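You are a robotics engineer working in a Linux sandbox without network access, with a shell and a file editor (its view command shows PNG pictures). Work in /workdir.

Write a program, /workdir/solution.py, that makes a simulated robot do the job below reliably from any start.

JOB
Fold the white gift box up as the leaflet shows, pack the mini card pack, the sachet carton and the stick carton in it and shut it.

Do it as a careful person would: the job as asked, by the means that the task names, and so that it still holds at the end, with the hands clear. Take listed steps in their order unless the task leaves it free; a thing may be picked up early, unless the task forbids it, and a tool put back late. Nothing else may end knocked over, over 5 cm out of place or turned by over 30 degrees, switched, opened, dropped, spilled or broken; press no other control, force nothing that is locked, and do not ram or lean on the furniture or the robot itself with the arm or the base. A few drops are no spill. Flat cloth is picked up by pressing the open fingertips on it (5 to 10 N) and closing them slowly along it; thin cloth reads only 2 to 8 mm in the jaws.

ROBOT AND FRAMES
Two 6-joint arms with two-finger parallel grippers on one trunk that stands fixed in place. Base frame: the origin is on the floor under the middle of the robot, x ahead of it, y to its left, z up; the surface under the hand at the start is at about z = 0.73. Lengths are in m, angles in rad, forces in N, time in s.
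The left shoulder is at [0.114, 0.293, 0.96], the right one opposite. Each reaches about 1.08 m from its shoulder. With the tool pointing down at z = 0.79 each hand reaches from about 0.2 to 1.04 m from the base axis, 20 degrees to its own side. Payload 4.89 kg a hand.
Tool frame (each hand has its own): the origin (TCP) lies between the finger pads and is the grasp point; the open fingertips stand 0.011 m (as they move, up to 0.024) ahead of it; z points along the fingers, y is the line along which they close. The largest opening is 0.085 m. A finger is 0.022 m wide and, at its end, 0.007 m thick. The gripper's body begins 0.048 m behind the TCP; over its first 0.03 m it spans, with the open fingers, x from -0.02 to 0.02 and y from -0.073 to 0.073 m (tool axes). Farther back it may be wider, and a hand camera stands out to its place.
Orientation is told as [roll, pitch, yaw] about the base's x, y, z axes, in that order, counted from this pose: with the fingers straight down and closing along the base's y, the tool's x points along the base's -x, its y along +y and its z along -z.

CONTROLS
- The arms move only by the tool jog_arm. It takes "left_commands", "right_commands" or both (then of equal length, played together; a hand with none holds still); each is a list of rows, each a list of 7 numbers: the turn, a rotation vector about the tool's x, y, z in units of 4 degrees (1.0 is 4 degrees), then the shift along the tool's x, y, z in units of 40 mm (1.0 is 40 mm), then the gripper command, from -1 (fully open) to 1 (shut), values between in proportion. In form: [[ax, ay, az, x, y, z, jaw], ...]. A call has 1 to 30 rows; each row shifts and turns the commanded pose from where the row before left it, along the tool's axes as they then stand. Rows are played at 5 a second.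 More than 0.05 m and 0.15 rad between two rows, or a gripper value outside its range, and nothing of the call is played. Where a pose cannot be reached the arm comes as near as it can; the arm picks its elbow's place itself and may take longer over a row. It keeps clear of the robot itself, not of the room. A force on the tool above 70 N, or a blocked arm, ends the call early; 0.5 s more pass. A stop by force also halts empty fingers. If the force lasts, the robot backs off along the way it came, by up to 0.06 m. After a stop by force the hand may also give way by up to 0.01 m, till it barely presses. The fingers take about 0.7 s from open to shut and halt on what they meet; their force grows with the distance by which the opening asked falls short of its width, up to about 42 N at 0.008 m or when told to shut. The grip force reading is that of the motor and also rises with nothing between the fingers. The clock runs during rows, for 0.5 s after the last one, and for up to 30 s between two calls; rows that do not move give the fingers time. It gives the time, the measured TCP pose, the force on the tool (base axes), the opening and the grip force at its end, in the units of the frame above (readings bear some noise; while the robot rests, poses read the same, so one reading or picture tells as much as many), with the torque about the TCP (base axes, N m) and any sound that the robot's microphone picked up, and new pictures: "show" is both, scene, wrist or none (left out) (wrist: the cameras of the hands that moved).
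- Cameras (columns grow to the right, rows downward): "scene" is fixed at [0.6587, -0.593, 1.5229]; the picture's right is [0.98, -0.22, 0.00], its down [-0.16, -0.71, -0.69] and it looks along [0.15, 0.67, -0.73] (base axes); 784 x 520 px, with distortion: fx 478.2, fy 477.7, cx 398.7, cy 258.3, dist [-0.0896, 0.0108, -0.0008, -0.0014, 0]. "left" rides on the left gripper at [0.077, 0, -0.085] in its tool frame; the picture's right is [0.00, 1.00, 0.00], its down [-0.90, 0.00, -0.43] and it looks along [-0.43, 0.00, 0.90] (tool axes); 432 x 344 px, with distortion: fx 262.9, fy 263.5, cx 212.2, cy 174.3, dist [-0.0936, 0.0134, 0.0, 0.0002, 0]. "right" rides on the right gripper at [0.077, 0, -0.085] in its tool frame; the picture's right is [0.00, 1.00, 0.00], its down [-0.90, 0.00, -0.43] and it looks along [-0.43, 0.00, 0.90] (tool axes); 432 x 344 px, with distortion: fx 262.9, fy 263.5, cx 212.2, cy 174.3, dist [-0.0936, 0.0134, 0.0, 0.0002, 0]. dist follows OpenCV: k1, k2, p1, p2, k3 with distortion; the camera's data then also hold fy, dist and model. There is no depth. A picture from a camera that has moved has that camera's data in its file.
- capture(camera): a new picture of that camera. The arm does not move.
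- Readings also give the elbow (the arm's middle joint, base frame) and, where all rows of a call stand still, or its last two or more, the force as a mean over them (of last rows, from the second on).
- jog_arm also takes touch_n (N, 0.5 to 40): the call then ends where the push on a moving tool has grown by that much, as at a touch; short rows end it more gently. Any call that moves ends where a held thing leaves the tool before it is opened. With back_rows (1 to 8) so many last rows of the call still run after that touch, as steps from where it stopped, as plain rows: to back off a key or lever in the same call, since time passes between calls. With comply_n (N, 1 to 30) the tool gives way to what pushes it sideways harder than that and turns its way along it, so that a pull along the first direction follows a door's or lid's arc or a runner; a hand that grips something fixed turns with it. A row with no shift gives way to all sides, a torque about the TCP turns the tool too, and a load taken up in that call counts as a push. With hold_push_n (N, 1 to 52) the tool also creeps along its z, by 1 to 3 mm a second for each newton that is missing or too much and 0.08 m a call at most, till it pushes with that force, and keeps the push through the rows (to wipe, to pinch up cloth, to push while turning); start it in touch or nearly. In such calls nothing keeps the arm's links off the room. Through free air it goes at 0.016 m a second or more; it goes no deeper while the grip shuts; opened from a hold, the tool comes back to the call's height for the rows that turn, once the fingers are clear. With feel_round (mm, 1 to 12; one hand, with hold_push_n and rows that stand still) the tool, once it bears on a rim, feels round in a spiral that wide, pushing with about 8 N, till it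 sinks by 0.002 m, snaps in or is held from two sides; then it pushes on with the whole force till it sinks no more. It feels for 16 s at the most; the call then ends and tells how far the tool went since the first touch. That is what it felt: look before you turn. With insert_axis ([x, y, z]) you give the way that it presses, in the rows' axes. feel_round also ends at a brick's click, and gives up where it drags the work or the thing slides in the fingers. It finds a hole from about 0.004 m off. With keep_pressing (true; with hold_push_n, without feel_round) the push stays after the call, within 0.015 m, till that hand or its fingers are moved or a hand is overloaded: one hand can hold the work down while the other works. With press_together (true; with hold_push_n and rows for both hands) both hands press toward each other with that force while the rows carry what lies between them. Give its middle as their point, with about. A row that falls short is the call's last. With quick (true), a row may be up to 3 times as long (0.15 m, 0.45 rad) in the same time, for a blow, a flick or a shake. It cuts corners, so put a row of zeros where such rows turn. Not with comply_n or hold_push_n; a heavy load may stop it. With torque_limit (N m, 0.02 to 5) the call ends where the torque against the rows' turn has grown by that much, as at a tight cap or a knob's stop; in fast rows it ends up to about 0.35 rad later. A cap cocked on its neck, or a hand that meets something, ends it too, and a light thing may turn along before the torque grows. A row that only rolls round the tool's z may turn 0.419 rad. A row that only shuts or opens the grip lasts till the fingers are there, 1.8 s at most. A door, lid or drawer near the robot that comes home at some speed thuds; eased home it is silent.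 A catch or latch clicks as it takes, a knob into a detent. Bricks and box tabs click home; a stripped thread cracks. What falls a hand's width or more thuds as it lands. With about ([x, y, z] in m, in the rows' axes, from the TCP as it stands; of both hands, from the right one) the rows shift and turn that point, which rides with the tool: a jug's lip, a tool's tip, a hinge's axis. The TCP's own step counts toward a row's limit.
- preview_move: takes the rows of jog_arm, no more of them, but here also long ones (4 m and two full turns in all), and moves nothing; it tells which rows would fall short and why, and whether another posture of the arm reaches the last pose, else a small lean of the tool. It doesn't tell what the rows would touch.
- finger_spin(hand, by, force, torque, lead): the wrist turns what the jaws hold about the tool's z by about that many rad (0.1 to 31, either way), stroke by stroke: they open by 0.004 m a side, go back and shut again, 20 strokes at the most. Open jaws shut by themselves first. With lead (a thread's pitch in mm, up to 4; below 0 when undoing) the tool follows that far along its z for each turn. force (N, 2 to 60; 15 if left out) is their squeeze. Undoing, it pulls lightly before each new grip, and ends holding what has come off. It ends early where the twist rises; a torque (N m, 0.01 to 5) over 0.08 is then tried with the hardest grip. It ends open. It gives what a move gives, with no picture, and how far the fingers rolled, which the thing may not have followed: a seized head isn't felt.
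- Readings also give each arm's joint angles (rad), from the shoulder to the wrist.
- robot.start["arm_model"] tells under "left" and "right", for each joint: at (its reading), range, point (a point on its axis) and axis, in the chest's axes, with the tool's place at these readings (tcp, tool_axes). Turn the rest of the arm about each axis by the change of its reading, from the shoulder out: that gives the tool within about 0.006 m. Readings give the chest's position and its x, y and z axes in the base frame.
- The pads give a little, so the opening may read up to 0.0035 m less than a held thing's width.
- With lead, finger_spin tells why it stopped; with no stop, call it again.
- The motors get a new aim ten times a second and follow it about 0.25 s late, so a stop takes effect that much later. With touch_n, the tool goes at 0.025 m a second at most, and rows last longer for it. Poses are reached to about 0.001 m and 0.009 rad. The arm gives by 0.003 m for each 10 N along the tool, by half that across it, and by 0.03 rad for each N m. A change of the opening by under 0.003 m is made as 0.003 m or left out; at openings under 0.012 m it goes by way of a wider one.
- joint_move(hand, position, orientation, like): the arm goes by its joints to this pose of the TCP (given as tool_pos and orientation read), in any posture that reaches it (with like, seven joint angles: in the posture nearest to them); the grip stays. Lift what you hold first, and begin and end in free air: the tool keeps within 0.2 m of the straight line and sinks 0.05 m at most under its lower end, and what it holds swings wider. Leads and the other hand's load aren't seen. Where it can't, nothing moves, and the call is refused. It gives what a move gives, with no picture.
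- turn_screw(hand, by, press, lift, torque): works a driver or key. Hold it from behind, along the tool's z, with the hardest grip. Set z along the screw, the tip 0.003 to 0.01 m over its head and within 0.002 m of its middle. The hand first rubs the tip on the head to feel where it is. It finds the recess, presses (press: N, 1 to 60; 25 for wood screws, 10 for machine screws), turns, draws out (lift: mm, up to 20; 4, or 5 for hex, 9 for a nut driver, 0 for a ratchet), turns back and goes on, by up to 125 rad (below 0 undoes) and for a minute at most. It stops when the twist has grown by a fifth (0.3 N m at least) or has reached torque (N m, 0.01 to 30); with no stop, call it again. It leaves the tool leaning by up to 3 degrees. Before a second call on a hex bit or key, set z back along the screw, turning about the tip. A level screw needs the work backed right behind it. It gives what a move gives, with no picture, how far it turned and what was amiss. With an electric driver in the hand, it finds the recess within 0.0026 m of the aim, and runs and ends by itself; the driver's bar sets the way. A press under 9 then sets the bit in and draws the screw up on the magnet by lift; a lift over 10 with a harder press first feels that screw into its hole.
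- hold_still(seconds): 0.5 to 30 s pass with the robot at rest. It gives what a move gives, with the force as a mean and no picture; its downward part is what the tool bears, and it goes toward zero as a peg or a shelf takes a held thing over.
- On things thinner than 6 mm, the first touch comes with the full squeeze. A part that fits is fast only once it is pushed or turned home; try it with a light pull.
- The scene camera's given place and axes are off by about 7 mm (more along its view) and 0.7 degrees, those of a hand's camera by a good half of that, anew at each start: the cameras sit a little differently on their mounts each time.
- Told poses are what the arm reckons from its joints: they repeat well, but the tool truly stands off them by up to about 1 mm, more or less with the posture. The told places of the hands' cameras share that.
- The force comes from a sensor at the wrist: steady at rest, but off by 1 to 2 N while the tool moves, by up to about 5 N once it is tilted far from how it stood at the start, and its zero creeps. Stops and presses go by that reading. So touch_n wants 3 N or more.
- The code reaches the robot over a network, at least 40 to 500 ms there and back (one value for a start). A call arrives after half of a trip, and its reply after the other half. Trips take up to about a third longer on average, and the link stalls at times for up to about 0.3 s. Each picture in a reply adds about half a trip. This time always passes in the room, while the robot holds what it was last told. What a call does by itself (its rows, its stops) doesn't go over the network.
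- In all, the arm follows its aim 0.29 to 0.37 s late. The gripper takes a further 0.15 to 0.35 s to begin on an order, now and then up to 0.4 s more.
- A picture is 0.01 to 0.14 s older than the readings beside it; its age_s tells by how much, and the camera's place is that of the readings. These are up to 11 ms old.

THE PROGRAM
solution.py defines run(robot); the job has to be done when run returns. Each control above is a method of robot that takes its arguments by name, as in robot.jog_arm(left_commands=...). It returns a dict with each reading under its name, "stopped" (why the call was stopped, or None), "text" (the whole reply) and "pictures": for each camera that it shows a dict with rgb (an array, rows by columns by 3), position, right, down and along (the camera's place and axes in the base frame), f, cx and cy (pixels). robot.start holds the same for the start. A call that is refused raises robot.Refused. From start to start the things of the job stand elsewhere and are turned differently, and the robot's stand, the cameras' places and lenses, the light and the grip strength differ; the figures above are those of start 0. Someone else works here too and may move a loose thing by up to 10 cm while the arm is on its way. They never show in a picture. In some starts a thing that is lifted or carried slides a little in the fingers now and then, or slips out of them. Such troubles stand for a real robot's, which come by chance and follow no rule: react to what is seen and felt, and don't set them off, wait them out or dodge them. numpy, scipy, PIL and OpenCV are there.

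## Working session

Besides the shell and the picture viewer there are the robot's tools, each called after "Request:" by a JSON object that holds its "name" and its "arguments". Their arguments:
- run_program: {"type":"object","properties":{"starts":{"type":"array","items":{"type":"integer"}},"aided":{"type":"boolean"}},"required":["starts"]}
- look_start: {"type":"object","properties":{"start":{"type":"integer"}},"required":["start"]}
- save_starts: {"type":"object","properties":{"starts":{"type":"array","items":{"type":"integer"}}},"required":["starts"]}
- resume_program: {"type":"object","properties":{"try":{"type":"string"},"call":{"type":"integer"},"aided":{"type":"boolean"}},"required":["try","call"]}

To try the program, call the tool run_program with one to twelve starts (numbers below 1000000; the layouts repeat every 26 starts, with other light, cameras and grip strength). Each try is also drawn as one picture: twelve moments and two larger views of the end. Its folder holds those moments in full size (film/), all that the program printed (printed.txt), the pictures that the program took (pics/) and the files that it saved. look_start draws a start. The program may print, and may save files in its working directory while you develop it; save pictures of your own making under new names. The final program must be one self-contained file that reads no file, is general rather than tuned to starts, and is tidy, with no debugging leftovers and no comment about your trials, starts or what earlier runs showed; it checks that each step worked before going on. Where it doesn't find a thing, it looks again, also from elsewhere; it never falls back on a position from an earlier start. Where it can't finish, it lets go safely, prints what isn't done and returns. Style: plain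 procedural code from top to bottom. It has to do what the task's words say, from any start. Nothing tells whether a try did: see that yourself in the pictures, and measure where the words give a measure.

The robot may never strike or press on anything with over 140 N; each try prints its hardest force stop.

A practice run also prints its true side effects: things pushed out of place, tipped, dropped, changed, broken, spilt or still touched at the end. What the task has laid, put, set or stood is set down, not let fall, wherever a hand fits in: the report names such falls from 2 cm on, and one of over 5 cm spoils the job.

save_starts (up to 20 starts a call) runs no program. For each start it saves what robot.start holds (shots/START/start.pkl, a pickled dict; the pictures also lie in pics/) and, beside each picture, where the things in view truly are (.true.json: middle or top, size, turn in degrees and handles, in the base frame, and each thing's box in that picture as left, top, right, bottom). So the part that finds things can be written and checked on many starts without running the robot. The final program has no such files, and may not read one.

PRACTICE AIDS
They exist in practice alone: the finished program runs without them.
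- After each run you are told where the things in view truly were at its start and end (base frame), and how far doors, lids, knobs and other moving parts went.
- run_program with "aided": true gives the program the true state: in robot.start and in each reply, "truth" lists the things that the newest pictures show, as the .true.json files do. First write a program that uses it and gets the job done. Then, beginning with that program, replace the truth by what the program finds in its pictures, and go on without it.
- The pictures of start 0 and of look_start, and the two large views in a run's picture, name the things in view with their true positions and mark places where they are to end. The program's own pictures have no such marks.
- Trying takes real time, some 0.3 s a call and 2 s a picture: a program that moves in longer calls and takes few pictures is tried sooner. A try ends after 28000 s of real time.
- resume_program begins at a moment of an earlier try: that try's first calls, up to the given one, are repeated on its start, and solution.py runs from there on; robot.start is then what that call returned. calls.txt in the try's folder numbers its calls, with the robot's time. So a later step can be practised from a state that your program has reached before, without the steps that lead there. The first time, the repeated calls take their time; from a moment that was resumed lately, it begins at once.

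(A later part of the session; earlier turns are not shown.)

Request:
{"name": "run_program", "arguments": {"starts": [70,71,73,76,92,95,84,86,88,105,98,100]}}

```text
start 70: the program ran to its end; ended at 855 s after 292 calls; force stops 0; side effects: none; picture: runs/075_start70/film.png
truly, at the start (base frame, m): white gift box middle [0.812, 0.048, 0.731], turned 159.0 degrees; mini card pack middle [0.806, 0.445, 0.742], turned 151.0 degrees; white gift box inside top [0.811, 0.046, 0.733], turned 159.0 degrees; sachet carton middle [0.768, 0.376, 0.742], turned 150.0 degrees; stick carton middle [0.839, 0.504, 0.742], turned 152.0 degrees; white gift box right back ear middle [0.651, -0.005, 0.731], turned to 0.0 degrees (shut 90.0, open 0.0); white gift box right lid wing middle [0.62, -0.113, 0.731], turned to 0.0 degrees (shut 90.0, open 0.0); white gift box right side middle [0.69, 0.095, 0.731], turned to 0.0 degrees (shut 90.0, open 0.0); white gift box back wall middle [0.771, -0.056, 0.731], turned to -0.0 degrees (shut 90.0, open 0.0); white gift box lid middle [0.733, -0.154, 0.731], turned to 0.0 degrees (shut 90.0, open 0.0); gift tray middle [0.801, 0.435, 0.736], turned 151.0 degrees; white gift box right front ear middle [0.73, 0.195, 0.731], turned to -0.0 degrees (shut 90.0, open 0.0); white gift box lid flap middle [0.696, -0.248, 0.731], turned to -0.0 degrees (shut 90.0, open 0.0)
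truly, at the end (base frame, m): white gift box middle [0.74, -0.032, 0.731], turned 180.0 degrees; mini card pack middle [0.785, -0.028, 0.741], turned 179.0 degrees; white gift box inside top [0.74, -0.034, 0.733], turned 180.0 degrees; sachet carton middle [0.695, -0.026, 0.741], turned -180.0 degrees; stick carton middle [0.738, -0.088, 0.741], turned 179.0 degrees; white gift box lid middle [0.74, -0.039, 0.79], turned to 91.8 degrees (shut 90.0, open 0.0); white gift box wall top middle [0.74, 0.046, 0.79], turned to 87.6 degrees (shut 90.0, open 0.0); white gift box left lid wing middle [0.835, -0.036, 0.768], turned to 95.1 degrees (shut 90.0, open 0.0); white gift box back wall middle [0.74, -0.115, 0.761], turned to 87.8 degrees (shut 90.0, open 0.0); white gift box lid flap middle [0.74, 0.038, 0.766], turned to 88.0 degrees (shut 90.0, open 0.0); white gift box left back ear middle [0.812, -0.111, 0.761], turned to 89.5 degrees (shut 90.0, open 0.0); white gift box left side middle [0.842, -0.033, 0.761], turned to 89.3 degrees (shut 90.0, open 0.0); white gift box inner wall middle [0.74, 0.043, 0.761], turned to 91.7 degrees (shut 90.0, open 0.0); white gift box right lid wing middle [0.645, -0.035, 0.768], turned to 94.1 degrees (shut 90.0, open 0.0); white gift box front wall middle [0.74, 0.05, 0.761], turned to 89.5 degrees (shut 90.0, open 0.0); white gift box right back ear middle [0.667, -0.11, 0.761], turned to 89.5 degrees (shut 90.0, open 0.0)
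truly, parts that move: white gift box right back ear turns from 90 (shut) to 0 (open) degrees: 0 at the start, -50.3 to 155.7 on the way, 89.5 at the end; white gift box right lid wing turns from 90 (shut) to 0 (open) degrees: 0 at the start, 0 to 159.6 on the way, 94.1 at the end; white gift box right side turns from 90 (shut) to 0 (open) degrees: 0 at the start, 0 to 152.7 on the way, 89.8 at the end; white gift box back wall turns from 90 (shut) to 0 (open) degrees: -0 at the start, -0.1 to 90.4 on the way, 87.8 at the end; white gift box lid turns from 90 (shut) to 0 (open) degrees: 0 at the start, -0.5 to 91.8 on the way, 91.8 at the end; white gift box right front ear turns from 90 (shut) to 0 (open) degrees: -0 at the start, -50.3 to 155.3 on the way, 89.6 at the end; white gift box lid flap turns from 90 (shut) to 0 (open) degrees: -0 at the start, -0 to 133.4 on the way, 88 at the end; white gift box left lid wing turns from 90 (shut) to 0 (open) degrees: 0 at the start, 0 to 161.3 on the way, 95.1 at the end
The box is folded, packed and shut.

start 71: the program ran to its end; ended at 824 s after 287 calls; force stops 0; side effects: none; picture: runs/075_start71/film.png
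truly, at the start (base frame, m): white gift box middle [0.78, 0.064, 0.731], turned 176.0 degrees; mini card pack middle [0.841, 0.441, 0.742], turned 130.0 degrees; white gift box inside top [0.78, 0.062, 0.733], turned 176.0 degrees; sachet carton middle [0.779, 0.39, 0.742], turned 129.0 degrees; stick carton middle [0.892, 0.484, 0.742], turned 131.0 degrees; white gift box right lid wing middle [0.645, -0.147, 0.731], turned to 0.0 degrees (shut 90.0, open 0.0); white gift box right back ear middle [0.642, -0.034, 0.731], turned to 0.0 degrees (shut 90.0, open 0.0); white gift box right side middle [0.65, 0.073, 0.731], turned to 0.0 degrees (shut 90.0, open 0.0); white gift box lid middle [0.764, -0.152, 0.731], turned to 0.0 degrees (shut 90.0, open 0.0); white gift box back wall middle [0.772, -0.047, 0.731], turned to -0.0 degrees (shut 90.0, open 0.0); white gift box lid flap middle [0.757, -0.253, 0.731], turned to 0.0 degrees (shut 90.0, open 0.0); gift tray middle [0.832, 0.434, 0.736], turned 130.0 degrees; white gift box right front ear middle [0.658, 0.181, 0.731], turned to -0.0 degrees (shut 90.0, open 0.0); white gift box left lid wing middle [0.883, -0.164, 0.731], turned to 0.0 degrees (shut 90.0, open 0.0); white gift box inner wall middle [0.793, 0.238, 0.731], turned to -0.0 degrees (shut 90.0, open 0.0); white gift box left back ear middle [0.903, -0.053, 0.731], turned to 0.0 degrees (shut 90.0, open 0.0)
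truly, at the end (base frame, m): white gift box middle [0.74, -0.021, 0.731], turned -179.0 degrees; mini card pack middle [0.784, -0.018, 0.741], turned -179.0 degrees; white gift box inside top [0.74, -0.023, 0.733], turned -179.0 degrees; sachet carton middle [0.695, -0.019, 0.741], turned -179.0 degrees; stick carton middle [0.738, -0.076, 0.741], turned -180.0 degrees; white gift box lid middle [0.74, -0.028, 0.788], turned to 93.2 degrees (shut 90.0, open 0.0); white gift box wall top middle [0.739, 0.057, 0.789], turned to 91.2 degrees (shut 90.0, open 0.0); white gift box back wall middle [0.741, -0.104, 0.761], turned to 88.2 degrees (shut 90.0, open 0.0); white gift box left lid wing middle [0.835, -0.024, 0.765], turned to 94.5 degrees (shut 90.0, open 0.0); white gift box left back ear middle [0.813, -0.099, 0.761], turned to 89.5 degrees (shut 90.0, open 0.0); white gift box left side middle [0.842, -0.02, 0.761], turned to 89.5 degrees (shut 90.0, open 0.0); white gift box lid flap middle [0.739, 0.049, 0.761], turned to 86.7 degrees (shut 90.0, open 0.0); white gift box right back ear middle [0.668, -0.1, 0.761], turned to 90.4 degrees (shut 90.0, open 0.0); white gift box right lid wing middle [0.645, -0.026, 0.765], turned to 94.8 degrees (shut 90.0, open 0.0); white gift box inner wall middle [0.739, 0.054, 0.761], turned to 88.1 degrees (shut 90.0, open 0.0); white gift box front wall middle [0.739, 0.061, 0.761], turned to 89.5 degrees (shut 90.0, open 0.0)
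truly, parts that move: white gift box right lid wing turns from 90 (shut) to 0 (open) degrees: 0 at the start, 0 to 161 on the way, 94.8 at the end; white gift box right back ear turns from 90 (shut) to 0 (open) degrees: 0 at the start, -36.3 to 156.1 on the way, 90.4 at the end; white gift box right side turns from 90 (shut) to 0 (open) degrees: 0 at the start, 0 to 149 on the way, 89.5 at the end; white gift box lid turns from 90 (shut) to 0 (open) degrees: 0 at the start, -0.5 to 93.2 on the way, 93.2 at the end; white gift box back wall turns from 90 (shut) to 0 (open) degrees: -0 at the start, -0.1 to 90.4 on the way, 88.2 at the end; white gift box lid flap turns from 90 (shut) to 0 (open) degrees: 0 at the start, 0 to 133.8 on the way, 86.7 at the end; white gift box right front ear turns from 90 (shut) to 0 (open) degrees: -0 at the start, -36.3 to 155.3 on the way, 89.6 at the end; white gift box left lid wing turns from 90 (shut) to 0 (open) degrees: 0 at the start, 0 to 160.6 on the way, 94.5 at the end
The box is folded, packed and shut.

start 73: the program ran to its end; ended at 821 s after 287 calls; force stops 0; side effects: none; picture: runs/075_start73/film.png
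truly, at the start (base frame, m): white gift box middle [0.792, -0.005, 0.731], turned -176.0 degrees; mini card pack middle [0.787, 0.353, 0.742], turned 149.0 degrees; white gift box inside top [0.792, -0.007, 0.733], turned -176.0 degrees; sachet carton middle [0.746, 0.284, 0.742], turned 148.0 degrees; stick carton middle [0.821, 0.41, 0.742], turned 150.0 degrees; white gift box right back ear middle [0.67, -0.122, 0.731], turned to 0.0 degrees (shut 90.0, open 0.0); white gift box right side middle [0.662, -0.015, 0.731], turned to 0.0 degrees (shut 90.0, open 0.0); white gift box right lid wing middle [0.689, -0.233, 0.731], turned to 0.0 degrees (shut 90.0, open 0.0); white gift box right front ear middle [0.654, 0.093, 0.731], turned to -0.0 degrees (shut 90.0, open 0.0); gift tray middle [0.781, 0.342, 0.736], turned 149.0 degrees; white gift box back wall middle [0.8, -0.116, 0.731], turned to -0.0 degrees (shut 90.0, open 0.0); white gift box lid middle [0.808, -0.221, 0.731], turned to 0.0 degrees (shut 90.0, open 0.0); white gift box inner wall middle [0.78, 0.169, 0.731], turned to -0.0 degrees (shut 90.0, open 0.0)
truly, at the end (base frame, m): white gift box middle [0.687, -0.029, 0.731], turned -179.0 degrees; mini card pack middle [0.732, -0.026, 0.741], turned -179.0 degrees; white gift box inside top [0.687, -0.03, 0.733], turned -179.0 degrees; sachet carton middle [0.642, -0.026, 0.741], turned -179.0 degrees; stick carton middle [0.684, -0.084, 0.741], turned 180.0 degrees; white gift box lid middle [0.687, -0.036, 0.789], turned to 92.3 degrees (shut 90.0, open 0.0); white gift box wall top middle [0.687, 0.05, 0.79], turned to 88.0 degrees (shut 90.0, open 0.0); white gift box left lid wing middle [0.782, -0.031, 0.767], turned to 94.8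 degrees (shut 90.0, open 0.0); white gift box left side middle [0.789, -0.027, 0.761], turned to 89.5 degrees (shut 90.0, open 0.0); white gift box lid flap middle [0.687, 0.042, 0.765], turned to 87.6 degrees (shut 90.0, open 0.0); white gift box left back ear middle [0.76, -0.106, 0.761], turned to 89.5 degrees (shut 90.0, open 0.0); white gift box inner wall middle [0.687, 0.046, 0.761], turned to 91.3 degrees (shut 90.0, open 0.0); white gift box back wall middle [0.688, -0.111, 0.761], turned to 87.9 degrees (shut 90.0, open 0.0); white gift box front wall middle [0.686, 0.053, 0.761], turned to 89.5 degrees (shut 90.0, open 0.0); white gift box right lid wing middle [0.593, -0.033, 0.767], turned to 95.6 degrees (shut 90.0, open 0.0); white gift box right back ear middle [0.616, -0.108, 0.761], turned to 89.5 degrees (shut 90.0, open 0.0)
truly, parts that move: white gift box right back ear turns from 90 (shut) to 0 (open) degrees: 0 at the start, -29.3 to 156.7 on the way, 89.5 at the end; white gift box right side turns from 90 (shut) to 0 (open) degrees: 0 at the start, 0 to 147.4 on the way, 89.6 at the end; white gift box right lid wing turns from 90 (shut) to 0 (open) degrees: 0 at the start, 0 to 162.1 on the way, 95.6 at the end; white gift box right front ear turns from 90 (shut) to 0 (open) degrees: -0 at the start, -29.4 to 159 on the way, 89.6 at the end; white gift box back wall turns from 90 (shut) to 0 (open) degrees: -0 at the start, -0.1 to 90.4 on the way, 87.9 at the end; white gift box lid turns from 90 (shut) to 0 (open) degrees: 0 at the start, -0.4 to 92.4 on the way, 92.3 at the end; white gift box inner wall turns from 90 (shut) to 0 (open) degrees: -0 at the start, -0 to 109.8 on the way, 91.3 at the end; white gift box lid flap turns from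 90 (shut) to 0 (open) degrees: 0 at the start, 0 to 135.1 on the way, 87.6 at the end
The box is folded, packed and shut.

start 76: the program ran to its end; ended at 826 s after 292 calls; force stops 0; side effects: none; picture: runs/075_start76/film.png
truly, at the start (base frame, m): white gift box middle [0.792, 0.102, 0.731], turned 179.0 degrees; mini card pack middle [0.895, 0.46, 0.742], turned 160.0 degrees; white gift box inside top [0.792, 0.1, 0.733], turned 179.0 degrees; sachet carton middle [0.867, 0.385, 0.742], turned 159.0 degrees; stick carton middle [0.919, 0.523, 0.742], turned 161.0 degrees; white gift box right back ear middle [0.66, -0.004, 0.731], turned to 0.0 degrees (shut 90.0, open 0.0); white gift box right side middle [0.661, 0.103, 0.731], turned to 0.0 degrees (shut 90.0, open 0.0); white gift box right lid wing middle [0.67, -0.116, 0.731], turned to 0.0 degrees (shut 90.0, open 0.0); white gift box back wall middle [0.79, -0.009, 0.731], turned to -0.0 degrees (shut 90.0, open 0.0); white gift box right front ear middle [0.663, 0.211, 0.731], turned to -0.0 degrees (shut 90.0, open 0.0); white gift box lid middle [0.789, -0.114, 0.731], turned to 0.0 degrees (shut 90.0, open 0.0); white gift box lid flap middle [0.788, -0.215, 0.731], turned to 0.0 degrees (shut 90.0, open 0.0); white gift box front wall middle [0.793, 0.213, 0.731], turned to -0.0 degrees (shut 90.0, open 0.0)
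truly, at the end (base frame, m): white gift box middle [0.689, -0.031, 0.731], turned -180.0 degrees; mini card pack middle [0.734, -0.027, 0.741], turned -179.0 degrees; white gift box inside top [0.689, -0.033, 0.733], turned -180.0 degrees; sachet carton middle [0.644, -0.026, 0.741], turned -180.0 degrees; stick carton middle [0.684, -0.085, 0.741], turned 180.0 degrees; white gift box lid middle [0.689, -0.038, 0.788], turned to 93.1 degrees (shut 90.0, open 0.0); white gift box wall top middle [0.688, 0.048, 0.79], turned to 90.1 degrees (shut 90.0, open 0.0); white gift box left lid wing middle [0.784, -0.035, 0.766], turned to 95.2 degrees (shut 90.0, open 0.0); white gift box left side middle [0.79, -0.031, 0.761], turned to 89.5 degrees (shut 90.0, open 0.0); white gift box left back ear middle [0.761, -0.109, 0.761], turned to 89.5 degrees (shut 90.0, open 0.0); white gift box lid flap middle [0.688, 0.039, 0.762], turned to 86.8 degrees (shut 90.0, open 0.0); white gift box inner wall middle [0.688, 0.044, 0.761], turned to 89.2 degrees (shut 90.0, open 0.0); white gift box back wall middle [0.689, -0.113, 0.761], turned to 88.0 degrees (shut 90.0, open 0.0); white gift box front wall middle [0.688, 0.051, 0.761], turned to 89.5 degrees (shut 90.0, open 0.0); white gift box right lid wing middle [0.594, -0.035, 0.766], turned to 95.6 degrees (shut 90.0, open 0.0); white gift box right back ear middle [0.616, -0.109, 0.761], turned to 90.2 degrees (shut 90.0, open 0.0)
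truly, parts that move: white gift box right back ear turns from 90 (shut) to 0 (open) degrees: 0 at the start, -42.2 to 156.3 on the way, 90.2 at the end; white gift box right side turns from 90 (shut) to 0 (open) degrees: 0 at the start, 0 to 150.5 on the way, 89.5 at the end; white gift box right lid wing turns from 90 (shut) to 0 (open) degrees: 0 at the start, 0 to 162.2 on the way, 95.6 at the end; white gift box back wall turns from 90 (shut) to 0 (open) degrees: -0 at the start, -0.4 to 90.4 on the way, 88 at the end; white gift box right front ear turns from 90 (shut) to 0 (open) degrees: -0 at the start, -42.2 to 156.2 on the way, 89.6 at the end; white gift box lid turns from 90 (shut) to 0 (open) degrees: 0 at the start, -0.6 to 93.1 on the way, 93.1 at the end; white gift box lid flap turns from 90 (shut) to 0 (open) degrees: 0 at the start, 0 to 134.2 on the way, 86.8 at the end; white gift box front wall turns from 90 (shut) to 0 (open) degrees: -0 at the start, -0 to 90.5 on the way, 89.5 at the end
The box is folded, packed and shut.

start 92: the program ran to its end; ended at 858 s after 301 calls; force stops 0; side effects: none; picture: runs/075_start92/film.png
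truly, at the start (base frame, m): white gift box middle [0.734, 0.149, 0.731], turned -169.0 degrees; mini card pack middle [0.688, 0.512, 0.742], turned -163.0 degrees; white gift box inside top [0.735, 0.148, 0.733], turned -169.0 degrees; sachet carton middle [0.711, 0.435, 0.742], turned -164.0 degrees; stick carton middle [0.669, 0.576, 0.742], turned -162.0 degrees; white gift box right back ear middle [0.628, 0.018, 0.731], turned to 0.0 degrees (shut 90.0, open 0.0); white gift box right side middle [0.606, 0.124, 0.731], turned to 0.0 degrees (shut 90.0, open 0.0); white gift box right lid wing middle [0.66, -0.089, 0.731], turned to 0.0 degrees (shut 90.0, open 0.0); gift tray middle [0.692, 0.5, 0.736], turned -163.0 degrees; white gift box back wall middle [0.756, 0.041, 0.731], turned to -0.0 degrees (shut 90.0, open 0.0); white gift box right front ear middle [0.585, 0.229, 0.731], turned to -0.0 degrees (shut 90.0, open 0.0); white gift box lid middle [0.777, -0.063, 0.731], turned to 0.0 degrees (shut 90.0, open 0.0); white gift box front wall middle [0.713, 0.258, 0.731], turned to -0.0 degrees (shut 90.0, open 0.0); white gift box lid flap middle [0.797, -0.162, 0.731], turned to 0.0 degrees (shut 90.0, open 0.0)
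truly, at the end (base frame, m): white gift box middle [0.689, -0.03, 0.731], turned -179.0 degrees; mini card pack middle [0.734, -0.026, 0.741], turned -179.0 degrees; white gift box inside top [0.689, -0.031, 0.733], turned -179.0 degrees; sachet carton middle [0.643, -0.025, 0.741], turned -180.0 degrees; stick carton middle [0.689, -0.085, 0.741], turned -180.0 degrees; white gift box lid middle [0.69, -0.037, 0.79], turned to 91.9 degrees (shut 90.0, open 0.0); white gift box wall top middle [0.689, 0.049, 0.79], turned to 90.3 degrees (shut 90.0, open 0.0); white gift box left lid wing middle [0.784, -0.032, 0.768], turned to 95.4 degrees (shut 90.0, open 0.0); white gift box left side middle [0.791, -0.029, 0.761], turned to 89.5 degrees (shut 90.0, open 0.0); white gift box lid flap middle [0.689, 0.041, 0.766], turned to 87.9 degrees (shut 90.0, open 0.0); white gift box left back ear middle [0.763, -0.107, 0.761], turned to 89.5 degrees (shut 90.0, open 0.0); white gift box inner wall middle [0.689, 0.045, 0.761], turned to 89.0 degrees (shut 90.0, open 0.0); white gift box back wall middle [0.69, -0.112, 0.761], turned to 87.8 degrees (shut 90.0, open 0.0); white gift box front wall middle [0.689, 0.052, 0.761], turned to 89.5 degrees (shut 90.0, open 0.0); white gift box right lid wing middle [0.595, -0.034, 0.768], turned to 96.0 degrees (shut 90.0, open 0.0); white gift box right front ear middle [0.616, 0.048, 0.761], turned to 89.6 degrees (shut 90.0, open 0.0)
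truly, parts that move: white gift box right back ear turns from 90 (shut) to 0 (open) degrees: 0 at the start, -40 to 154.1 on the way, 89.5 at the end; white gift box right side turns from 90 (shut) to 0 (open) degrees: 0 at the start, 0 to 150 on the way, 89.4 at the end; white gift box right lid wing turns from 90 (shut) to 0 (open) degrees: 0 at the start, 0 to 162.9 on the way, 96 at the end; white gift box back wall turns from 90 (shut) to 0 (open) degrees: -0 at the start, -0.1 to 90.4 on the way, 87.8 at the end; white gift box right front ear turns from 90 (shut) to 0 (open) degrees: -0 at the start, -40.1 to 157.9 on the way, 89.6 at the end; white gift box lid turns from 90 (shut) to 0 (open) degrees: 0 at the start, -0.5 to 92.1 on the way, 91.9 at the end; white gift box front wall turns from 90 (shut) to 0 (open) degrees: -0 at the start, -0 to 90.4 on the way, 89.5 at the end; white gift box lid flap turns from 90 (shut) to 0 (open) degrees: 0 at the start, 0 to 134.8 on the way, 87.9 at the end
Trouble: the sachet carton is not in the fingers
The box is folded, packed and shut.

start 95: the program ran to its end; ended at 828 s after 290 calls; force stops 0; side effects: none; picture: runs/075_start95/film.png
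truly, at the start (base frame, m): white gift box middle [0.796, 0.04, 0.731], turned -173.0 degrees; mini card pack middle [0.813, 0.372, 0.742], turned 15.0 degrees; white gift box inside top [0.797, 0.038, 0.733], turned -173.0 degrees; sachet carton middle [0.792, 0.449, 0.742], turned 14.0 degrees; stick carton middle [0.831, 0.307, 0.742], turned 16.0 degrees; white gift box right back ear middle [0.679, -0.082, 0.731], turned to 0.0 degrees (shut 90.0, open 0.0); white gift box right side middle [0.667, 0.025, 0.731], turned to 0.0 degrees (shut 90.0, open 0.0); white gift box right lid wing middle [0.703, -0.192, 0.731], turned to 0.0 degrees (shut 90.0, open 0.0); white gift box right front ear middle [0.654, 0.132, 0.731], turned to -0.0 degrees (shut 90.0, open 0.0); white gift box back wall middle [0.809, -0.07, 0.731], turned to -0.0 degrees (shut 90.0, open 0.0); gift tray middle [0.81, 0.383, 0.736], turned 15.0 degrees; white gift box lid middle [0.822, -0.175, 0.731], turned to 0.0 degrees (shut 90.0, open 0.0); white gift box front wall middle [0.783, 0.15, 0.731], turned to -0.0 degrees (shut 90.0, open 0.0); white gift box inner wall middle [0.776, 0.214, 0.731], turned to -0.0 degrees (shut 90.0, open 0.0); white gift box wall top middle [0.78, 0.182, 0.731], turned to -0.0 degrees (shut 90.0, open 0.0)
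truly, at the end (base frame, m): white gift box middle [0.69, -0.034, 0.731], turned 180.0 degrees; mini card pack middle [0.735, -0.03, 0.741], turned -1.0 degrees; white gift box inside top [0.69, -0.036, 0.733], turned 180.0 degrees; sachet carton middle [0.645, -0.031, 0.741], turned 0.0 degrees; stick carton middle [0.688, -0.088, 0.741], turned 0.0 degrees; white gift box lid middle [0.69, -0.042, 0.79], turned to 92.1 degrees (shut 90.0, open 0.0); white gift box wall top middle [0.69, 0.044, 0.789], turned to 90.5 degrees (shut 90.0, open 0.0); white gift box left lid wing middle [0.785, -0.038, 0.767], turned to 95.4 degrees (shut 90.0, open 0.0); white gift box left side middle [0.792, -0.035, 0.761], turned to 89.4 degrees (shut 90.0, open 0.0); white gift box lid flap middle [0.69, 0.036, 0.765], turned to 87.7 degrees (shut 90.0, open 0.0); white gift box left back ear middle [0.762, -0.113, 0.761], turned to 89.5 degrees (shut 90.0, open 0.0); white gift box inner wall middle [0.69, 0.04, 0.761], turned to 88.8 degrees (shut 90.0, open 0.0); white gift box front wall middle [0.69, 0.047, 0.761], turned to 89.5 degrees (shut 90.0, open 0.0); white gift box back wall middle [0.69, -0.117, 0.761], turned to 87.8 degrees (shut 90.0, open 0.0); white gift box right lid wing middle [0.595, -0.038, 0.767], turned to 94.6 degrees (shut 90.0, open 0.0); white gift box right front ear middle [0.618, 0.044, 0.761], turned to 89.6 degrees (shut 90.0, open 0.0)
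truly, parts that move: white gift box right back ear turns from 90 (shut) to 0 (open) degrees: 0 at the start, -35.1 to 156 on the way, 89.5 at the end; white gift box right side turns from 90 (shut) to 0 (open) degrees: 0 at the start, 0 to 148.7 on the way, 89.4 at the end; white gift box right lid wing turns from 90 (shut) to 0 (open) degrees: 0 at the start, 0 to 160.5 on the way, 94.6 at the end; white gift box right front ear turns from 90 (shut) to 0 (open) degrees: -0 at the start, -35.1 to 154.5 on the way, 89.6 at the end; white gift box back wall turns from 90 (shut) to 0 (open) degrees: -0 at the start, -0.1 to 90.4 on the way, 87.8 at the end; white gift box lid turns from 90 (shut) to 0 (open) degrees: 0 at the start, -0.4 to 92.3 on the way, 92.1 at the end; white gift box front wall turns from 90 (shut) to 0 (open) degrees: -0 at the start, -0 to 90.4 on the way, 89.5 at the end; white gift box inner wall turns from 90 (shut) to 0 (open) degrees: -0 at the start, -0 to 109 on the way, 88.8 at the end
The box is folded, packed and shut.

start 84: the program ran to its end; ended at 803 s after 289 calls; force stops 0; side effects: none; picture: runs/075_start84/film.png
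truly, at the start (base frame, m): white gift box middle [0.748, 0.012, 0.731], turned 178.0 degrees; mini card pack middle [0.887, 0.376, 0.742], turned 139.0 degrees; white gift box inside top [0.748, 0.01, 0.733], turned 178.0 degrees; sachet carton middle [0.835, 0.316, 0.742], turned 138.0 degrees; stick carton middle [0.931, 0.427, 0.742], turned 140.0 degrees; white gift box right back ear middle [0.614, -0.091, 0.731], turned to 0.0 degrees (shut 90.0, open 0.0); white gift box right lid wing middle [0.62, -0.203, 0.731], turned to 0.0 degrees (shut 90.0, open 0.0); white gift box right side middle [0.618, 0.017, 0.731], turned to 0.0 degrees (shut 90.0, open 0.0); white gift box back wall middle [0.744, -0.099, 0.731], turned to -0.0 degrees (shut 90.0, open 0.0); white gift box lid middle [0.74, -0.205, 0.731], turned to 0.0 degrees (shut 90.0, open 0.0); white gift box right front ear middle [0.622, 0.124, 0.731], turned to -0.0 degrees (shut 90.0, open 0.0); white gift box lid flap middle [0.736, -0.305, 0.731], turned to 0.0 degrees (shut 90.0, open 0.0); white gift box front wall middle [0.753, 0.122, 0.731], turned to -0.0 degrees (shut 90.0, open 0.0); white gift box left back ear middle [0.874, -0.101, 0.731], turned to 0.0 degrees (shut 90.0, open 0.0); white gift box left lid wing middle [0.859, -0.213, 0.731], turned to 0.0 degrees (shut 90.0, open 0.0); white gift box wall top middle [0.754, 0.155, 0.731], turned to -0.0 degrees (shut 90.0, open 0.0)
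truly, at the end (base frame, m): white gift box middle [0.69, -0.03, 0.731], turned 180.0 degrees; mini card pack middle [0.734, -0.025, 0.741], turned 180.0 degrees; white gift box inside top [0.69, -0.032, 0.733], turned 180.0 degrees; sachet carton middle [0.649, -0.026, 0.741], turned 180.0 degrees; stick carton middle [0.689, -0.084, 0.741], turned 180.0 degrees; white gift box lid middle [0.69, -0.038, 0.788], turned to 93.0 degrees (shut 90.0, open 0.0); white gift box wall top middle [0.691, 0.048, 0.79], turned to 89.2 degrees (shut 90.0, open 0.0); white gift box left lid wing middle [0.785, -0.035, 0.766], turned to 94.8 degrees (shut 90.0, open 0.0); white gift box left side middle [0.792, -0.031, 0.761], turned to 89.6 degrees (shut 90.0, open 0.0); white gift box left back ear middle [0.762, -0.109, 0.761], turned to 89.5 degrees (shut 90.0, open 0.0); white gift box lid flap middle [0.69, 0.04, 0.762], turned to 86.9 degrees (shut 90.0, open 0.0); white gift box inner wall middle [0.69, 0.044, 0.761], turned to 90.1 degrees (shut 90.0, open 0.0); white gift box back wall middle [0.69, -0.113, 0.761], turned to 87.9 degrees (shut 90.0, open 0.0); white gift box front wall middle [0.691, 0.051, 0.761], turned to 89.5 degrees (shut 90.0, open 0.0); white gift box right lid wing middle [0.596, -0.034, 0.766], turned to 96.3 degrees (shut 90.0, open 0.0); white gift box right back ear middle [0.618, -0.109, 0.761], turned to 89.5 degrees (shut 90.0, open 0.0)
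truly, parts that move: white gift box right back ear turns from 90 (shut) to 0 (open) degrees: 0 at the start, -50.6 to 155.4 on the way, 89.5 at the end; white gift box right lid wing turns from 90 (shut) to 0 (open) degrees: 0 at the start, 0 to 163.6 on the way, 96.3 at the end; white gift box right side turns from 90 (shut) to 0 (open) degrees: 0 at the start, 0 to 152.8 on the way, 89.6 at the end; white gift box back wall turns from 90 (shut) to 0 (open) degrees: -0 at the start, -0.1 to 90.4 on the way, 87.9 at the end; white gift box lid turns from 90 (shut) to 0 (open) degrees: 0 at the start, -0.5 to 93.2 on the way, 93 at the end; white gift box right front ear turns from 90 (shut) to 0 (open) degrees: -0 at the start, -50.7 to 154.2 on the way, 89.6 at the end; white gift box lid flap turns from 90 (shut) to 0 (open) degrees: 0 at the start, 0 to 134.8 on the way, 86.9 at the end; white gift box front wall turns from 90 (shut) to 0 (open) degrees: -0 at the start, -0 to 90.4 on the way, 89.5 at the end
The box is folded, packed and shut.

start 86: the program ran to its end; ended at 615 s after 200 calls; force stops 0; side effects: none; picture: runs/075_start86/film.png
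truly, at the start (base frame, m): white gift box middle [0.782, 0.043, 0.731], turned -157.0 degrees; mini card pack middle [0.863, 0.374, 0.742], turned 106.0 degrees; white gift box inside top [0.783, 0.042, 0.733], turned -157.0 degrees; sachet carton middle [0.786, 0.352, 0.742], turned 105.0 degrees; stick carton middle [0.928, 0.391, 0.742], turned 107.0 degrees; white gift box right side middle [0.662, -0.007, 0.731], turned to 0.0 degrees (shut 90.0, open 0.0); white gift box right front ear middle [0.62, 0.092, 0.731], turned to -0.0 degrees (shut 90.0, open 0.0); white gift box right back ear middle [0.704, -0.107, 0.731], turned to 0.0 degrees (shut 90.0, open 0.0); white gift box right lid wing middle [0.758, -0.205, 0.731], turned to 0.0 degrees (shut 90.0, open 0.0); white gift box front wall middle [0.739, 0.145, 0.731], turned to -0.0 degrees (shut 90.0, open 0.0); white gift box back wall middle [0.826, -0.059, 0.731], turned to -0.0 degrees (shut 90.0, open 0.0); white gift box wall top middle [0.727, 0.175, 0.731], turned to -0.0 degrees (shut 90.0, open 0.0); white gift box inner wall middle [0.714, 0.205, 0.731], turned to -0.0 degrees (shut 90.0, open 0.0); white gift box lid middle [0.867, -0.156, 0.731], turned to 0.0 degrees (shut 90.0, open 0.0); gift tray middle [0.852, 0.37, 0.736], turned 106.0 degrees
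truly, at the end (base frame, m): white gift box middle [0.739, -0.034, 0.731], turned -180.0 degrees; mini card pack middle [0.863, 0.374, 0.742], turned 106.0 degrees; white gift box inside top [0.739, -0.036, 0.733], turned -180.0 degrees; sachet carton middle [0.786, 0.352, 0.742], turned 105.0 degrees; stick carton middle [0.928, 0.391, 0.742], turned 107.0 degrees; white gift box wall top middle [0.739, 0.045, 0.789], turned to 90.8 degrees (shut 90.0, open 0.0); white gift box left side middle [0.841, -0.033, 0.761], turned to 89.6 degrees (shut 90.0, open 0.0); white gift box left back ear middle [0.812, -0.113, 0.761], turned to 87.9 degrees (shut 90.0, open 0.0); white gift box left lid wing middle [0.836, -0.233, 0.807], turned to 94.1 degrees (shut 90.0, open 0.0); white gift box left front ear middle [0.811, 0.045, 0.761], turned to 89.6 degrees (shut 90.0, open 0.0); white gift box inner wall middle [0.739, 0.041, 0.761], turned to 88.5 degrees (shut 90.0, open 0.0); white gift box front wall middle [0.739, 0.048, 0.761], turned to 89.5 degrees (shut 90.0, open 0.0); white gift box back wall middle [0.74, -0.142, 0.743], turned to 23.7 degrees (shut 90.0, open 0.0); white gift box right back ear middle [0.667, -0.112, 0.761], turned to 91.2 degrees (shut 90.0, open 0.0); white gift box lid middle [0.74, -0.239, 0.785], turned to -0.5 degrees (shut 90.0, open 0.0); white gift box lid flap middle [0.741, -0.304, 0.839], turned to 78.6 degrees (shut 90.0, open 0.0)
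truly, parts that move: white gift box right side turns from 90 (shut) to 0 (open) degrees: 0 at the start, 0 to 149.2 on the way, 89.5 at the end; white gift box right front ear turns from 90 (shut) to 0 (open) degrees: -0 at the start, -37.1 to 154.1 on the way, 89.6 at the end; white gift box right back ear turns from 90 (shut) to 0 (open) degrees: 0 at the start, -37.1 to 157.3 on the way, 91.2 at the end; white gift box right lid wing turns from 90 (shut) to 0 (open) degrees: 0 at the start, 0 to 159 on the way, 93.7 at the end; white gift box front wall turns from 90 (shut) to 0 (open) degrees: -0 at the start, -0 to 90.4 on the way, 89.5 at the end; white gift box back wall turns from 90 (shut) to 0 (open) degrees: -0 at the start, -0.4 to 66.2 on the way, 23.7 at the end; white gift box wall top turns from 90 (shut) to 0 (open) degrees: -0 at the start, -0 to 97.8 on the way, 90.8 at the end; white gift box inner wall turns from 90 (shut) to 0 (open) degrees: -0 at the start, -0 to 108.7 on the way, 88.5 at the end
Stopped: the mini card pack was not found
Not done: packing the three items, shutting the lid

start 88: the program ran to its end; ended at 851 s after 289 calls; force stops 0; side effects: none; picture: runs/075_start88/film.png
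truly, at the start (base frame, m): white gift box middle [0.779, 0.053, 0.731], turned 165.0 degrees; mini card pack middle [0.906, 0.329, 0.742], turned 78.0 degrees; white gift box inside top [0.779, 0.051, 0.733], turned 165.0 degrees; sachet carton middle [0.828, 0.345, 0.742], turned 77.0 degrees; stick carton middle [0.972, 0.315, 0.742], turned 79.0 degrees; white gift box right lid wing middle [0.606, -0.127, 0.731], turned to 0.0 degrees (shut 90.0, open 0.0); white gift box lid middle [0.722, -0.156, 0.731], turned to 0.0 degrees (shut 90.0, open 0.0); white gift box lid flap middle [0.695, -0.253, 0.731], turned to 0.0 degrees (shut 90.0, open 0.0); white gift box right front ear middle [0.682, 0.191, 0.731], turned to -0.0 degrees (shut 90.0, open 0.0); white gift box right back ear middle [0.625, -0.016, 0.731], turned to 0.0 degrees (shut 90.0, open 0.0); white gift box back wall middle [0.75, -0.054, 0.731], turned to -0.0 degrees (shut 90.0, open 0.0); white gift box left lid wing middle [0.836, -0.191, 0.731], turned to 0.0 degrees (shut 90.0, open 0.0); white gift box right side middle [0.653, 0.087, 0.731], turned to -0.0 degrees (shut 90.0, open 0.0); white gift box left back ear middle [0.876, -0.086, 0.731], turned to 0.0 degrees (shut 90.0, open 0.0); white gift box inner wall middle [0.826, 0.221, 0.731], turned to -0.0 degrees (shut 90.0, open 0.0); white gift box wall top middle [0.817, 0.191, 0.731], turned to -0.0 degrees (shut 90.0, open 0.0)
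truly, at the end (base frame, m): white gift box middle [0.74, -0.035, 0.731], turned 180.0 degrees; mini card pack middle [0.785, -0.031, 0.741], turned 0.0 degrees; white gift box inside top [0.74, -0.036, 0.733], turned 180.0 degrees; sachet carton middle [0.699, -0.031, 0.741], turned 0.0 degrees; stick carton middle [0.741, -0.091, 0.741], turned 0.0 degrees; white gift box lid middle [0.74, -0.042, 0.79], turned to 91.5 degrees (shut 90.0, open 0.0); white gift box wall top middle [0.74, 0.044, 0.79], turned to 88.1 degrees (shut 90.0, open 0.0); white gift box left lid wing middle [0.835, -0.038, 0.768], turned to 93.6 degrees (shut 90.0, open 0.0); white gift box lid flap middle [0.74, 0.035, 0.767], turned to 88.3 degrees (shut 90.0, open 0.0); white gift box back wall middle [0.739, -0.117, 0.761], turned to 87.8 degrees (shut 90.0, open 0.0); white gift box left back ear middle [0.812, -0.113, 0.761], turned to 89.5 degrees (shut 90.0, open 0.0); white gift box left side middle [0.841, -0.035, 0.761], turned to 89.5 degrees (shut 90.0, open 0.0); white gift box inner wall middle [0.74, 0.04, 0.761], turned to 91.2 degrees (shut 90.0, open 0.0); white gift box right lid wing middle [0.644, -0.038, 0.768], turned to 94.3 degrees (shut 90.0, open 0.0); white gift box front wall middle [0.74, 0.047, 0.761], turned to 89.5 degrees (shut 90.0, open 0.0); white gift box right back ear middle [0.667, -0.113, 0.761], turned to 89.5 degrees (shut 90.0, open 0.0)
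truly, parts that move: white gift box right lid wing turns from 90 (shut) to 0 (open) degrees: 0 at the start, 0 to 160 on the way, 94.3 at the end; white gift box lid turns from 90 (shut) to 0 (open) degrees: 0 at the start, -0.5 to 91.6 on the way, 91.5 at the end; white gift box lid flap turns from 90 (shut) to 0 (open) degrees: 0 at the start, 0 to 135.1 on the way, 88.3 at the end; white gift box right front ear turns from 90 (shut) to 0 (open) degrees: -0 at the start, -27.9 to 155.7 on the way, 89.6 at the end; white gift box right back ear turns from 90 (shut) to 0 (open) degrees: 0 at the start, -27.9 to 157.6 on the way, 89.5 at the end; white gift box back wall turns from 90 (shut) to 0 (open) degrees: -0 at the start, -0.1 to 90.4 on the way, 87.8 at the end; white gift box left lid wing turns from 90 (shut) to 0 (open) degrees: 0 at the start, 0 to 158.8 on the way, 93.6 at the end; white gift box right side turns from 90 (shut) to 0 (open) degrees: -0 at the start, -0 to 147 on the way, 89.5 at the end
The box is folded, packed and shut.

start 105: the program ran to its end; ended at 800 s after 291 calls; force stops 0; side effects: none; picture: runs/075_start105/film.png
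truly, at the start (base frame, m): white gift box middle [0.554, -0.578, 0.731], turned 133.0 degrees; mini card pack middle [0.801, -0.339, 0.742], turned 2.0 degrees; white gift box inside top [0.553, -0.579, 0.733], turned 133.0 degrees; sachet carton middle [0.798, -0.259, 0.742], turned 1.0 degrees; stick carton middle [0.803, -0.406, 0.742], turned 3.0 degrees; white gift box right back ear middle [0.386, -0.556, 0.731], turned to 0.0 degrees (shut 90.0, open 0.0); white gift box back wall middle [0.473, -0.654, 0.731], turned to -0.0 degrees (shut 90.0, open 0.0); white gift box right side middle [0.464, -0.483, 0.731], turned to 0.0 degrees (shut 90.0, open 0.0); white gift box right lid wing middle [0.312, -0.641, 0.731], turned to 0.0 degrees (shut 90.0, open 0.0); white gift box lid middle [0.397, -0.726, 0.731], turned to 0.0 degrees (shut 90.0, open 0.0); white gift box right front ear middle [0.543, -0.409, 0.731], turned to -0.0 degrees (shut 90.0, open 0.0); white gift box front wall middle [0.635, -0.502, 0.731], turned to -0.0 degrees (shut 90.0, open 0.0); white gift box left back ear middle [0.565, -0.746, 0.731], turned to 0.0 degrees (shut 90.0, open 0.0); white gift box left side middle [0.644, -0.673, 0.731], turned to 0.0 degrees (shut 90.0, open 0.0); white gift box wall top middle [0.658, -0.479, 0.731], turned to -0.0 degrees (shut 90.0, open 0.0); white gift box left lid wing middle [0.476, -0.815, 0.731], turned to 0.0 degrees (shut 90.0, open 0.0)
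truly, at the end (base frame, m): mini card pack middle [0.623, -0.486, 0.741], turned -45.0 degrees; sachet carton middle [0.562, -0.426, 0.741], turned -45.0 degrees; stick carton middle [0.551, -0.495, 0.741], turned -45.0 degrees; white gift box lid middle [0.584, -0.463, 0.787], turned to 93.7 degrees (shut 90.0, open 0.0); white gift box wall top middle [0.644, -0.403, 0.79], turned to 87.0 degrees (shut 90.0, open 0.0); white gift box left side middle [0.661, -0.53, 0.761], turned to 89.7 degrees (shut 90.0, open 0.0); white gift box lid flap middle [0.638, -0.409, 0.761], turned to 86.2 degrees (shut 90.0, open 0.0); white gift box inner wall middle [0.642, -0.405, 0.761], turned to 92.3 degrees (shut 90.0, open 0.0); white gift box back wall middle [0.531, -0.517, 0.761], turned to 87.9 degrees (shut 90.0, open 0.0); white gift box front wall middle [0.647, -0.4, 0.761], turned to 89.5 degrees (shut 90.0, open 0.0); white gift box right lid wing middle [0.519, -0.394, 0.765], turned to 94.8 degrees (shut 90.0, open 0.0); white gift box right front ear middle [0.593, -0.352, 0.761], turned to 89.6 degrees (shut 90.0, open 0.0); white gift box right side middle [0.517, -0.387, 0.761], turned to 89.7 degrees (shut 90.0, open 0.0); gift tray middle [0.8, -0.327, 0.736], turned 2.0 degrees; box leaflet middle [0.754, -0.831, 0.863], turned -126.0 degrees
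truly, parts that move: white gift box right back ear turns from 90 (shut) to 0 (open) degrees: 0 at the start, -27.9 to 158.7 on the way, 89.6 at the end; white gift box back wall turns from 90 (shut) to 0 (open) degrees: -0 at the start, -0.2 to 90.4 on the way, 87.9 at the end; white gift box right side turns from 90 (shut) to 0 (open) degrees: 0 at the start, 0 to 147 on the way, 89.7 at the end; white gift box right lid wing turns from 90 (shut) to 0 (open) degrees: 0 at the start, 0 to 161 on the way, 94.8 at the end; white gift box lid turns from 90 (shut) to 0 (open) degrees: 0 at the start, -0.6 to 93.7 on the way, 93.7 at the end; white gift box right front ear turns from 90 (shut) to 0 (open) degrees: -0 at the start, -27.9 to 155 on the way, 89.6 at the end; white gift box front wall turns from 90 (shut) to 0 (open) degrees: -0 at the start, -0 to 90.4 on the way, 89.5 at the end; white gift box left back ear turns from 90 (shut) to 0 (open) degrees: 0 at the start, -36.9 to 152.7 on the way, 89.5 at the end
The box is folded, packed and shut.

start 98: the program ran to its end; ended at 902 s after 293 calls; force stops 0; side effects: none; picture: runs/075_start98/film.png
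truly, at the start (base frame, m): white gift box middle [0.515, -0.587, 0.731], turned 153.0 degrees; mini card pack middle [0.755, -0.301, 0.742], turned 55.0 degrees; white gift box inside top [0.514, -0.588, 0.733], turned 153.0 degrees; sachet carton middle [0.689, -0.255, 0.742], turned 54.0 degrees; stick carton middle [0.81, -0.339, 0.742], turned 56.0 degrees; white gift box right side middle [0.399, -0.527, 0.731], turned to 0.0 degrees (shut 90.0, open 0.0); white gift box right back ear middle [0.35, -0.622, 0.731], turned to 0.0 degrees (shut 90.0, open 0.0); white gift box right front ear middle [0.449, -0.431, 0.731], turned to -0.0 degrees (shut 90.0, open 0.0); white gift box back wall middle [0.464, -0.685, 0.731], turned to -0.0 degrees (shut 90.0, open 0.0); white gift box right lid wing middle [0.308, -0.727, 0.731], turned to 0.0 degrees (shut 90.0, open 0.0); white gift box front wall middle [0.566, -0.488, 0.731], turned to -0.0 degrees (shut 90.0, open 0.0); white gift box wall top middle [0.581, -0.46, 0.731], turned to -0.0 degrees (shut 90.0, open 0.0); white gift box lid middle [0.415, -0.779, 0.731], turned to 0.0 degrees (shut 90.0, open 0.0); white gift box inner wall middle [0.596, -0.431, 0.731], turned to -0.0 degrees (shut 90.0, open 0.0); white gift box left side middle [0.631, -0.647, 0.731], turned to 0.0 degrees (shut 90.0, open 0.0); white gift box left back ear middle [0.581, -0.742, 0.731], turned to 0.0 degrees (shut 90.0, open 0.0)
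truly, at the end (base frame, m): mini card pack middle [0.604, -0.435, 0.741], turned -44.0 degrees; white gift box inside top [0.567, -0.407, 0.733], turned 136.0 degrees; sachet carton middle [0.539, -0.372, 0.741], turned -44.0 degrees; stick carton middle [0.529, -0.444, 0.741], turned -44.0 degrees; white gift box lid middle [0.563, -0.411, 0.788], turned to 93.2 degrees (shut 90.0, open 0.0); white gift box wall top middle [0.623, -0.349, 0.79], turned to 89.5 degrees (shut 90.0, open 0.0); white gift box left lid wing middle [0.634, -0.474, 0.766], turned to 95.4 degrees (shut 90.0, open 0.0); white gift box left side middle [0.641, -0.476, 0.761], turned to 89.5 degrees (shut 90.0, open 0.0); white gift box back wall middle [0.511, -0.465, 0.761], turned to 87.9 degrees (shut 90.0, open 0.0); white gift box lid flap middle [0.617, -0.355, 0.762], turned to 86.6 degrees (shut 90.0, open 0.0); white gift box inner wall middle [0.62, -0.352, 0.761], turned to 89.8 degrees (shut 90.0, open 0.0); white gift box front wall middle [0.625, -0.347, 0.761], turned to 89.5 degrees (shut 90.0, open 0.0); white gift box right lid wing middle [0.497, -0.343, 0.766], turned to 95.1 degrees (shut 90.0, open 0.0); white gift box right side middle [0.495, -0.335, 0.761], turned to 89.5 degrees (shut 90.0, open 0.0); gift tray middle [0.745, -0.294, 0.736], turned 55.0 degrees; box leaflet middle [0.754, -0.821, 0.863], turned -130.0 degrees
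truly, parts that move: white gift box right side turns from 90 (shut) to 0 (open) degrees: 0 at the start, 0 to 148.2 on the way, 89.5 at the end; white gift box right back ear turns from 90 (shut) to 0 (open) degrees: 0 at the start, -32.9 to 157.5 on the way, 89.8 at the end; white gift box right front ear turns from 90 (shut) to 0 (open) degrees: -0 at the start, -33 to 155.7 on the way, 89.6 at the end; white gift box back wall turns from 90 (shut) to 0 (open) degrees: -0 at the start, -0.3 to 90.5 on the way, 87.9 at the end; white gift box right lid wing turns from 90 (shut) to 0 (open) degrees: 0 at the start, 0 to 161.3 on the way, 95.1 at the end; white gift box front wall turns from 90 (shut) to 0 (open) degrees: -0 at the start, -0 to 90.4 on the way, 89.5 at the end; white gift box wall top turns from 90 (shut) to 0 (open) degrees: -0 at the start, -0 to 96.7 on the way, 89.5 at the end; white gift box lid turns from 90 (shut) to 0 (open) degrees: 0 at the start, -0.4 to 93.2 on the way, 93.2 at the end
The box is folded, packed and shut.

start 100: the program ran to its end; ended at 817 s after 303 calls; force stops 0; side effects: none; picture: runs/075_start100/film.png
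truly, at the start (base frame, m): white gift box middle [0.756, -0.331, 0.731], turned 134.0 degrees; mini card pack middle [0.932, -0.037, 0.742], turned -39.0 degrees; white gift box inside top [0.755, -0.332, 0.733], turned 134.0 degrees; sachet carton middle [0.983, 0.025, 0.742], turned -40.0 degrees; stick carton middle [0.89, -0.088, 0.742], turned -38.0 degrees; white gift box right back ear middle [0.588, -0.312, 0.731], turned to 0.0 degrees (shut 90.0, open 0.0); white gift box right lid wing middle [0.515, -0.398, 0.731], turned to 0.0 degrees (shut 90.0, open 0.0); white gift box right side middle [0.666, -0.237, 0.731], turned to 0.0 degrees (shut 90.0, open 0.0); white gift box back wall middle [0.677, -0.408, 0.731], turned to -0.0 degrees (shut 90.0, open 0.0); white gift box lid middle [0.601, -0.481, 0.731], turned to 0.0 degrees (shut 90.0, open 0.0); white gift box lid flap middle [0.528, -0.551, 0.731], turned to 0.0 degrees (shut 90.0, open 0.0); white gift box right front ear middle [0.743, -0.162, 0.731], turned to -0.0 degrees (shut 90.0, open 0.0); white gift box left lid wing middle [0.681, -0.569, 0.731], turned to 0.0 degrees (shut 90.0, open 0.0); white gift box left back ear middle [0.77, -0.5, 0.731], turned to 0.0 degrees (shut 90.0, open 0.0); white gift box front wall middle [0.836, -0.254, 0.731], turned to -0.0 degrees (shut 90.0, open 0.0); white gift box left side middle [0.847, -0.425, 0.731], turned to 0.0 degrees (shut 90.0, open 0.0)
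truly, at the end (base frame, m): white gift box middle [0.655, -0.318, 0.731], turned 135.0 degrees; mini card pack middle [0.689, -0.347, 0.741], turned -45.0 degrees; sachet carton middle [0.627, -0.286, 0.741], turned -45.0 degrees; white gift box lid middle [0.65, -0.323, 0.788], turned to 93.1 degrees (shut 90.0, open 0.0); white gift box wall top middle [0.711, -0.263, 0.79], turned to 89.2 degrees (shut 90.0, open 0.0); white gift box left side middle [0.727, -0.391, 0.761], turned to 89.7 degrees (shut 90.0, open 0.0); white gift box lid flap middle [0.705, -0.269, 0.762], turned to 86.8 degrees (shut 90.0, open 0.0); white gift box left front ear middle [0.762, -0.315, 0.761], turned to 89.6 degrees (shut 90.0, open 0.0); white gift box inner wall middle [0.708, -0.266, 0.761], turned to 90.0 degrees (shut 90.0, open 0.0); white gift box back wall middle [0.597, -0.377, 0.761], turned to 87.9 degrees (shut 90.0, open 0.0); white gift box front wall middle [0.713, -0.261, 0.761], turned to 89.5 degrees (shut 90.0, open 0.0); white gift box right lid wing middle [0.585, -0.253, 0.766], turned to 94.2 degrees (shut 90.0, open 0.0); white gift box right front ear middle [0.66, -0.212, 0.761], turned to 89.6 degrees (shut 90.0, open 0.0); white gift box right side middle [0.584, -0.246, 0.761], turned to 89.6 degrees (shut 90.0, open 0.0); gift tray middle [0.94, -0.027, 0.736], turned -39.0 degrees; box leaflet middle [0.952, -0.561, 0.863], turned -133.0 degrees
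truly, parts that move: white gift box right back ear turns from 90 (shut) to 0 (open) degrees: 0 at the start, -39.8 to 159.5 on the way, 89.9 at the end; white gift box right lid wing turns from 90 (shut) to 0 (open) degrees: 0 at the start, 0 to 160.3 on the way, 94.2 at the end; white gift box right side turns from 90 (shut) to 0 (open) degrees: 0 at the start, 0 to 149.9 on the way, 89.6 at the end; white gift box back wall turns from 90 (shut) to 0 (open) degrees: -0 at the start, -0.1 to 90.4 on the way, 87.9 at the end; white gift box lid turns from 90 (shut) to 0 (open) degrees: 0 at the start, -0.4 to 93.1 on the way, 93.1 at the end; white gift box lid flap turns from 90 (shut) to 0 (open) degrees: 0 at the start, 0 to 132.4 on the way, 86.8 at the end; white gift box right front ear turns from 90 (shut) to 0 (open) degrees: -0 at the start, -39.8 to 155.5 on the way, 89.6 at the end; white gift box left lid wing turns from 90 (shut) to 0 (open) degrees: 0 at the start, 0 to 160.9 on the way, 94.6 at the end
The box is folded, packed and shut.
```

```bash
cd /workdir && ls runs/075_start86 runs/075_start86/pics | tail -40; tail -20 runs/075_start86/calls.txt | cut -c1-200; cat runs/075_start86/printed.txt
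```

```text
008_right.json
008_right.png
009_scene.json
009_scene.png
016_right.json
016_right.png
023_right.json
023_right.png
050_right.json
050_right.png
058_right.json
058_right.png
075_right.json
075_right.png
108_right.json
108_right.png
127_right.json
127_right.png
153_right.json
153_right.png
160_right.json
160_right.png
180_right.json
180_right.png
200_right.json
200_right.png
215_right.json
215_right.png
229_right.json
229_right.png
236_right.json
236_right.png
237_scene.json
237_scene.png
239_right.json
239_right.png
241_right.json
241_right.png
243_right.json
243_right.png
181 575.0 s jog_arm
182 576.8 s jog_arm
183 581.2 s jog_arm
184 583.0 s jog_arm
185 584.5 s jog_arm
186 590.9 s jog_arm
187 591.0 s capture
188 596.1 s jog_arm
189 598.4 s jog_arm
190 601.4 s jog_arm
191 603.5 s jog_arm
192 607.9 s jog_arm
193 608.0 s capture
194 608.3 s capture
195 610.9 s jog_arm
196 611.0 s capture
197 613.2 s jog_arm
198 613.3 s capture
199 615.2 s jog_arm
200 615.3 s capture
Stopped: the mini card pack was not found
Not done: packing the three items, shutting the lid
```

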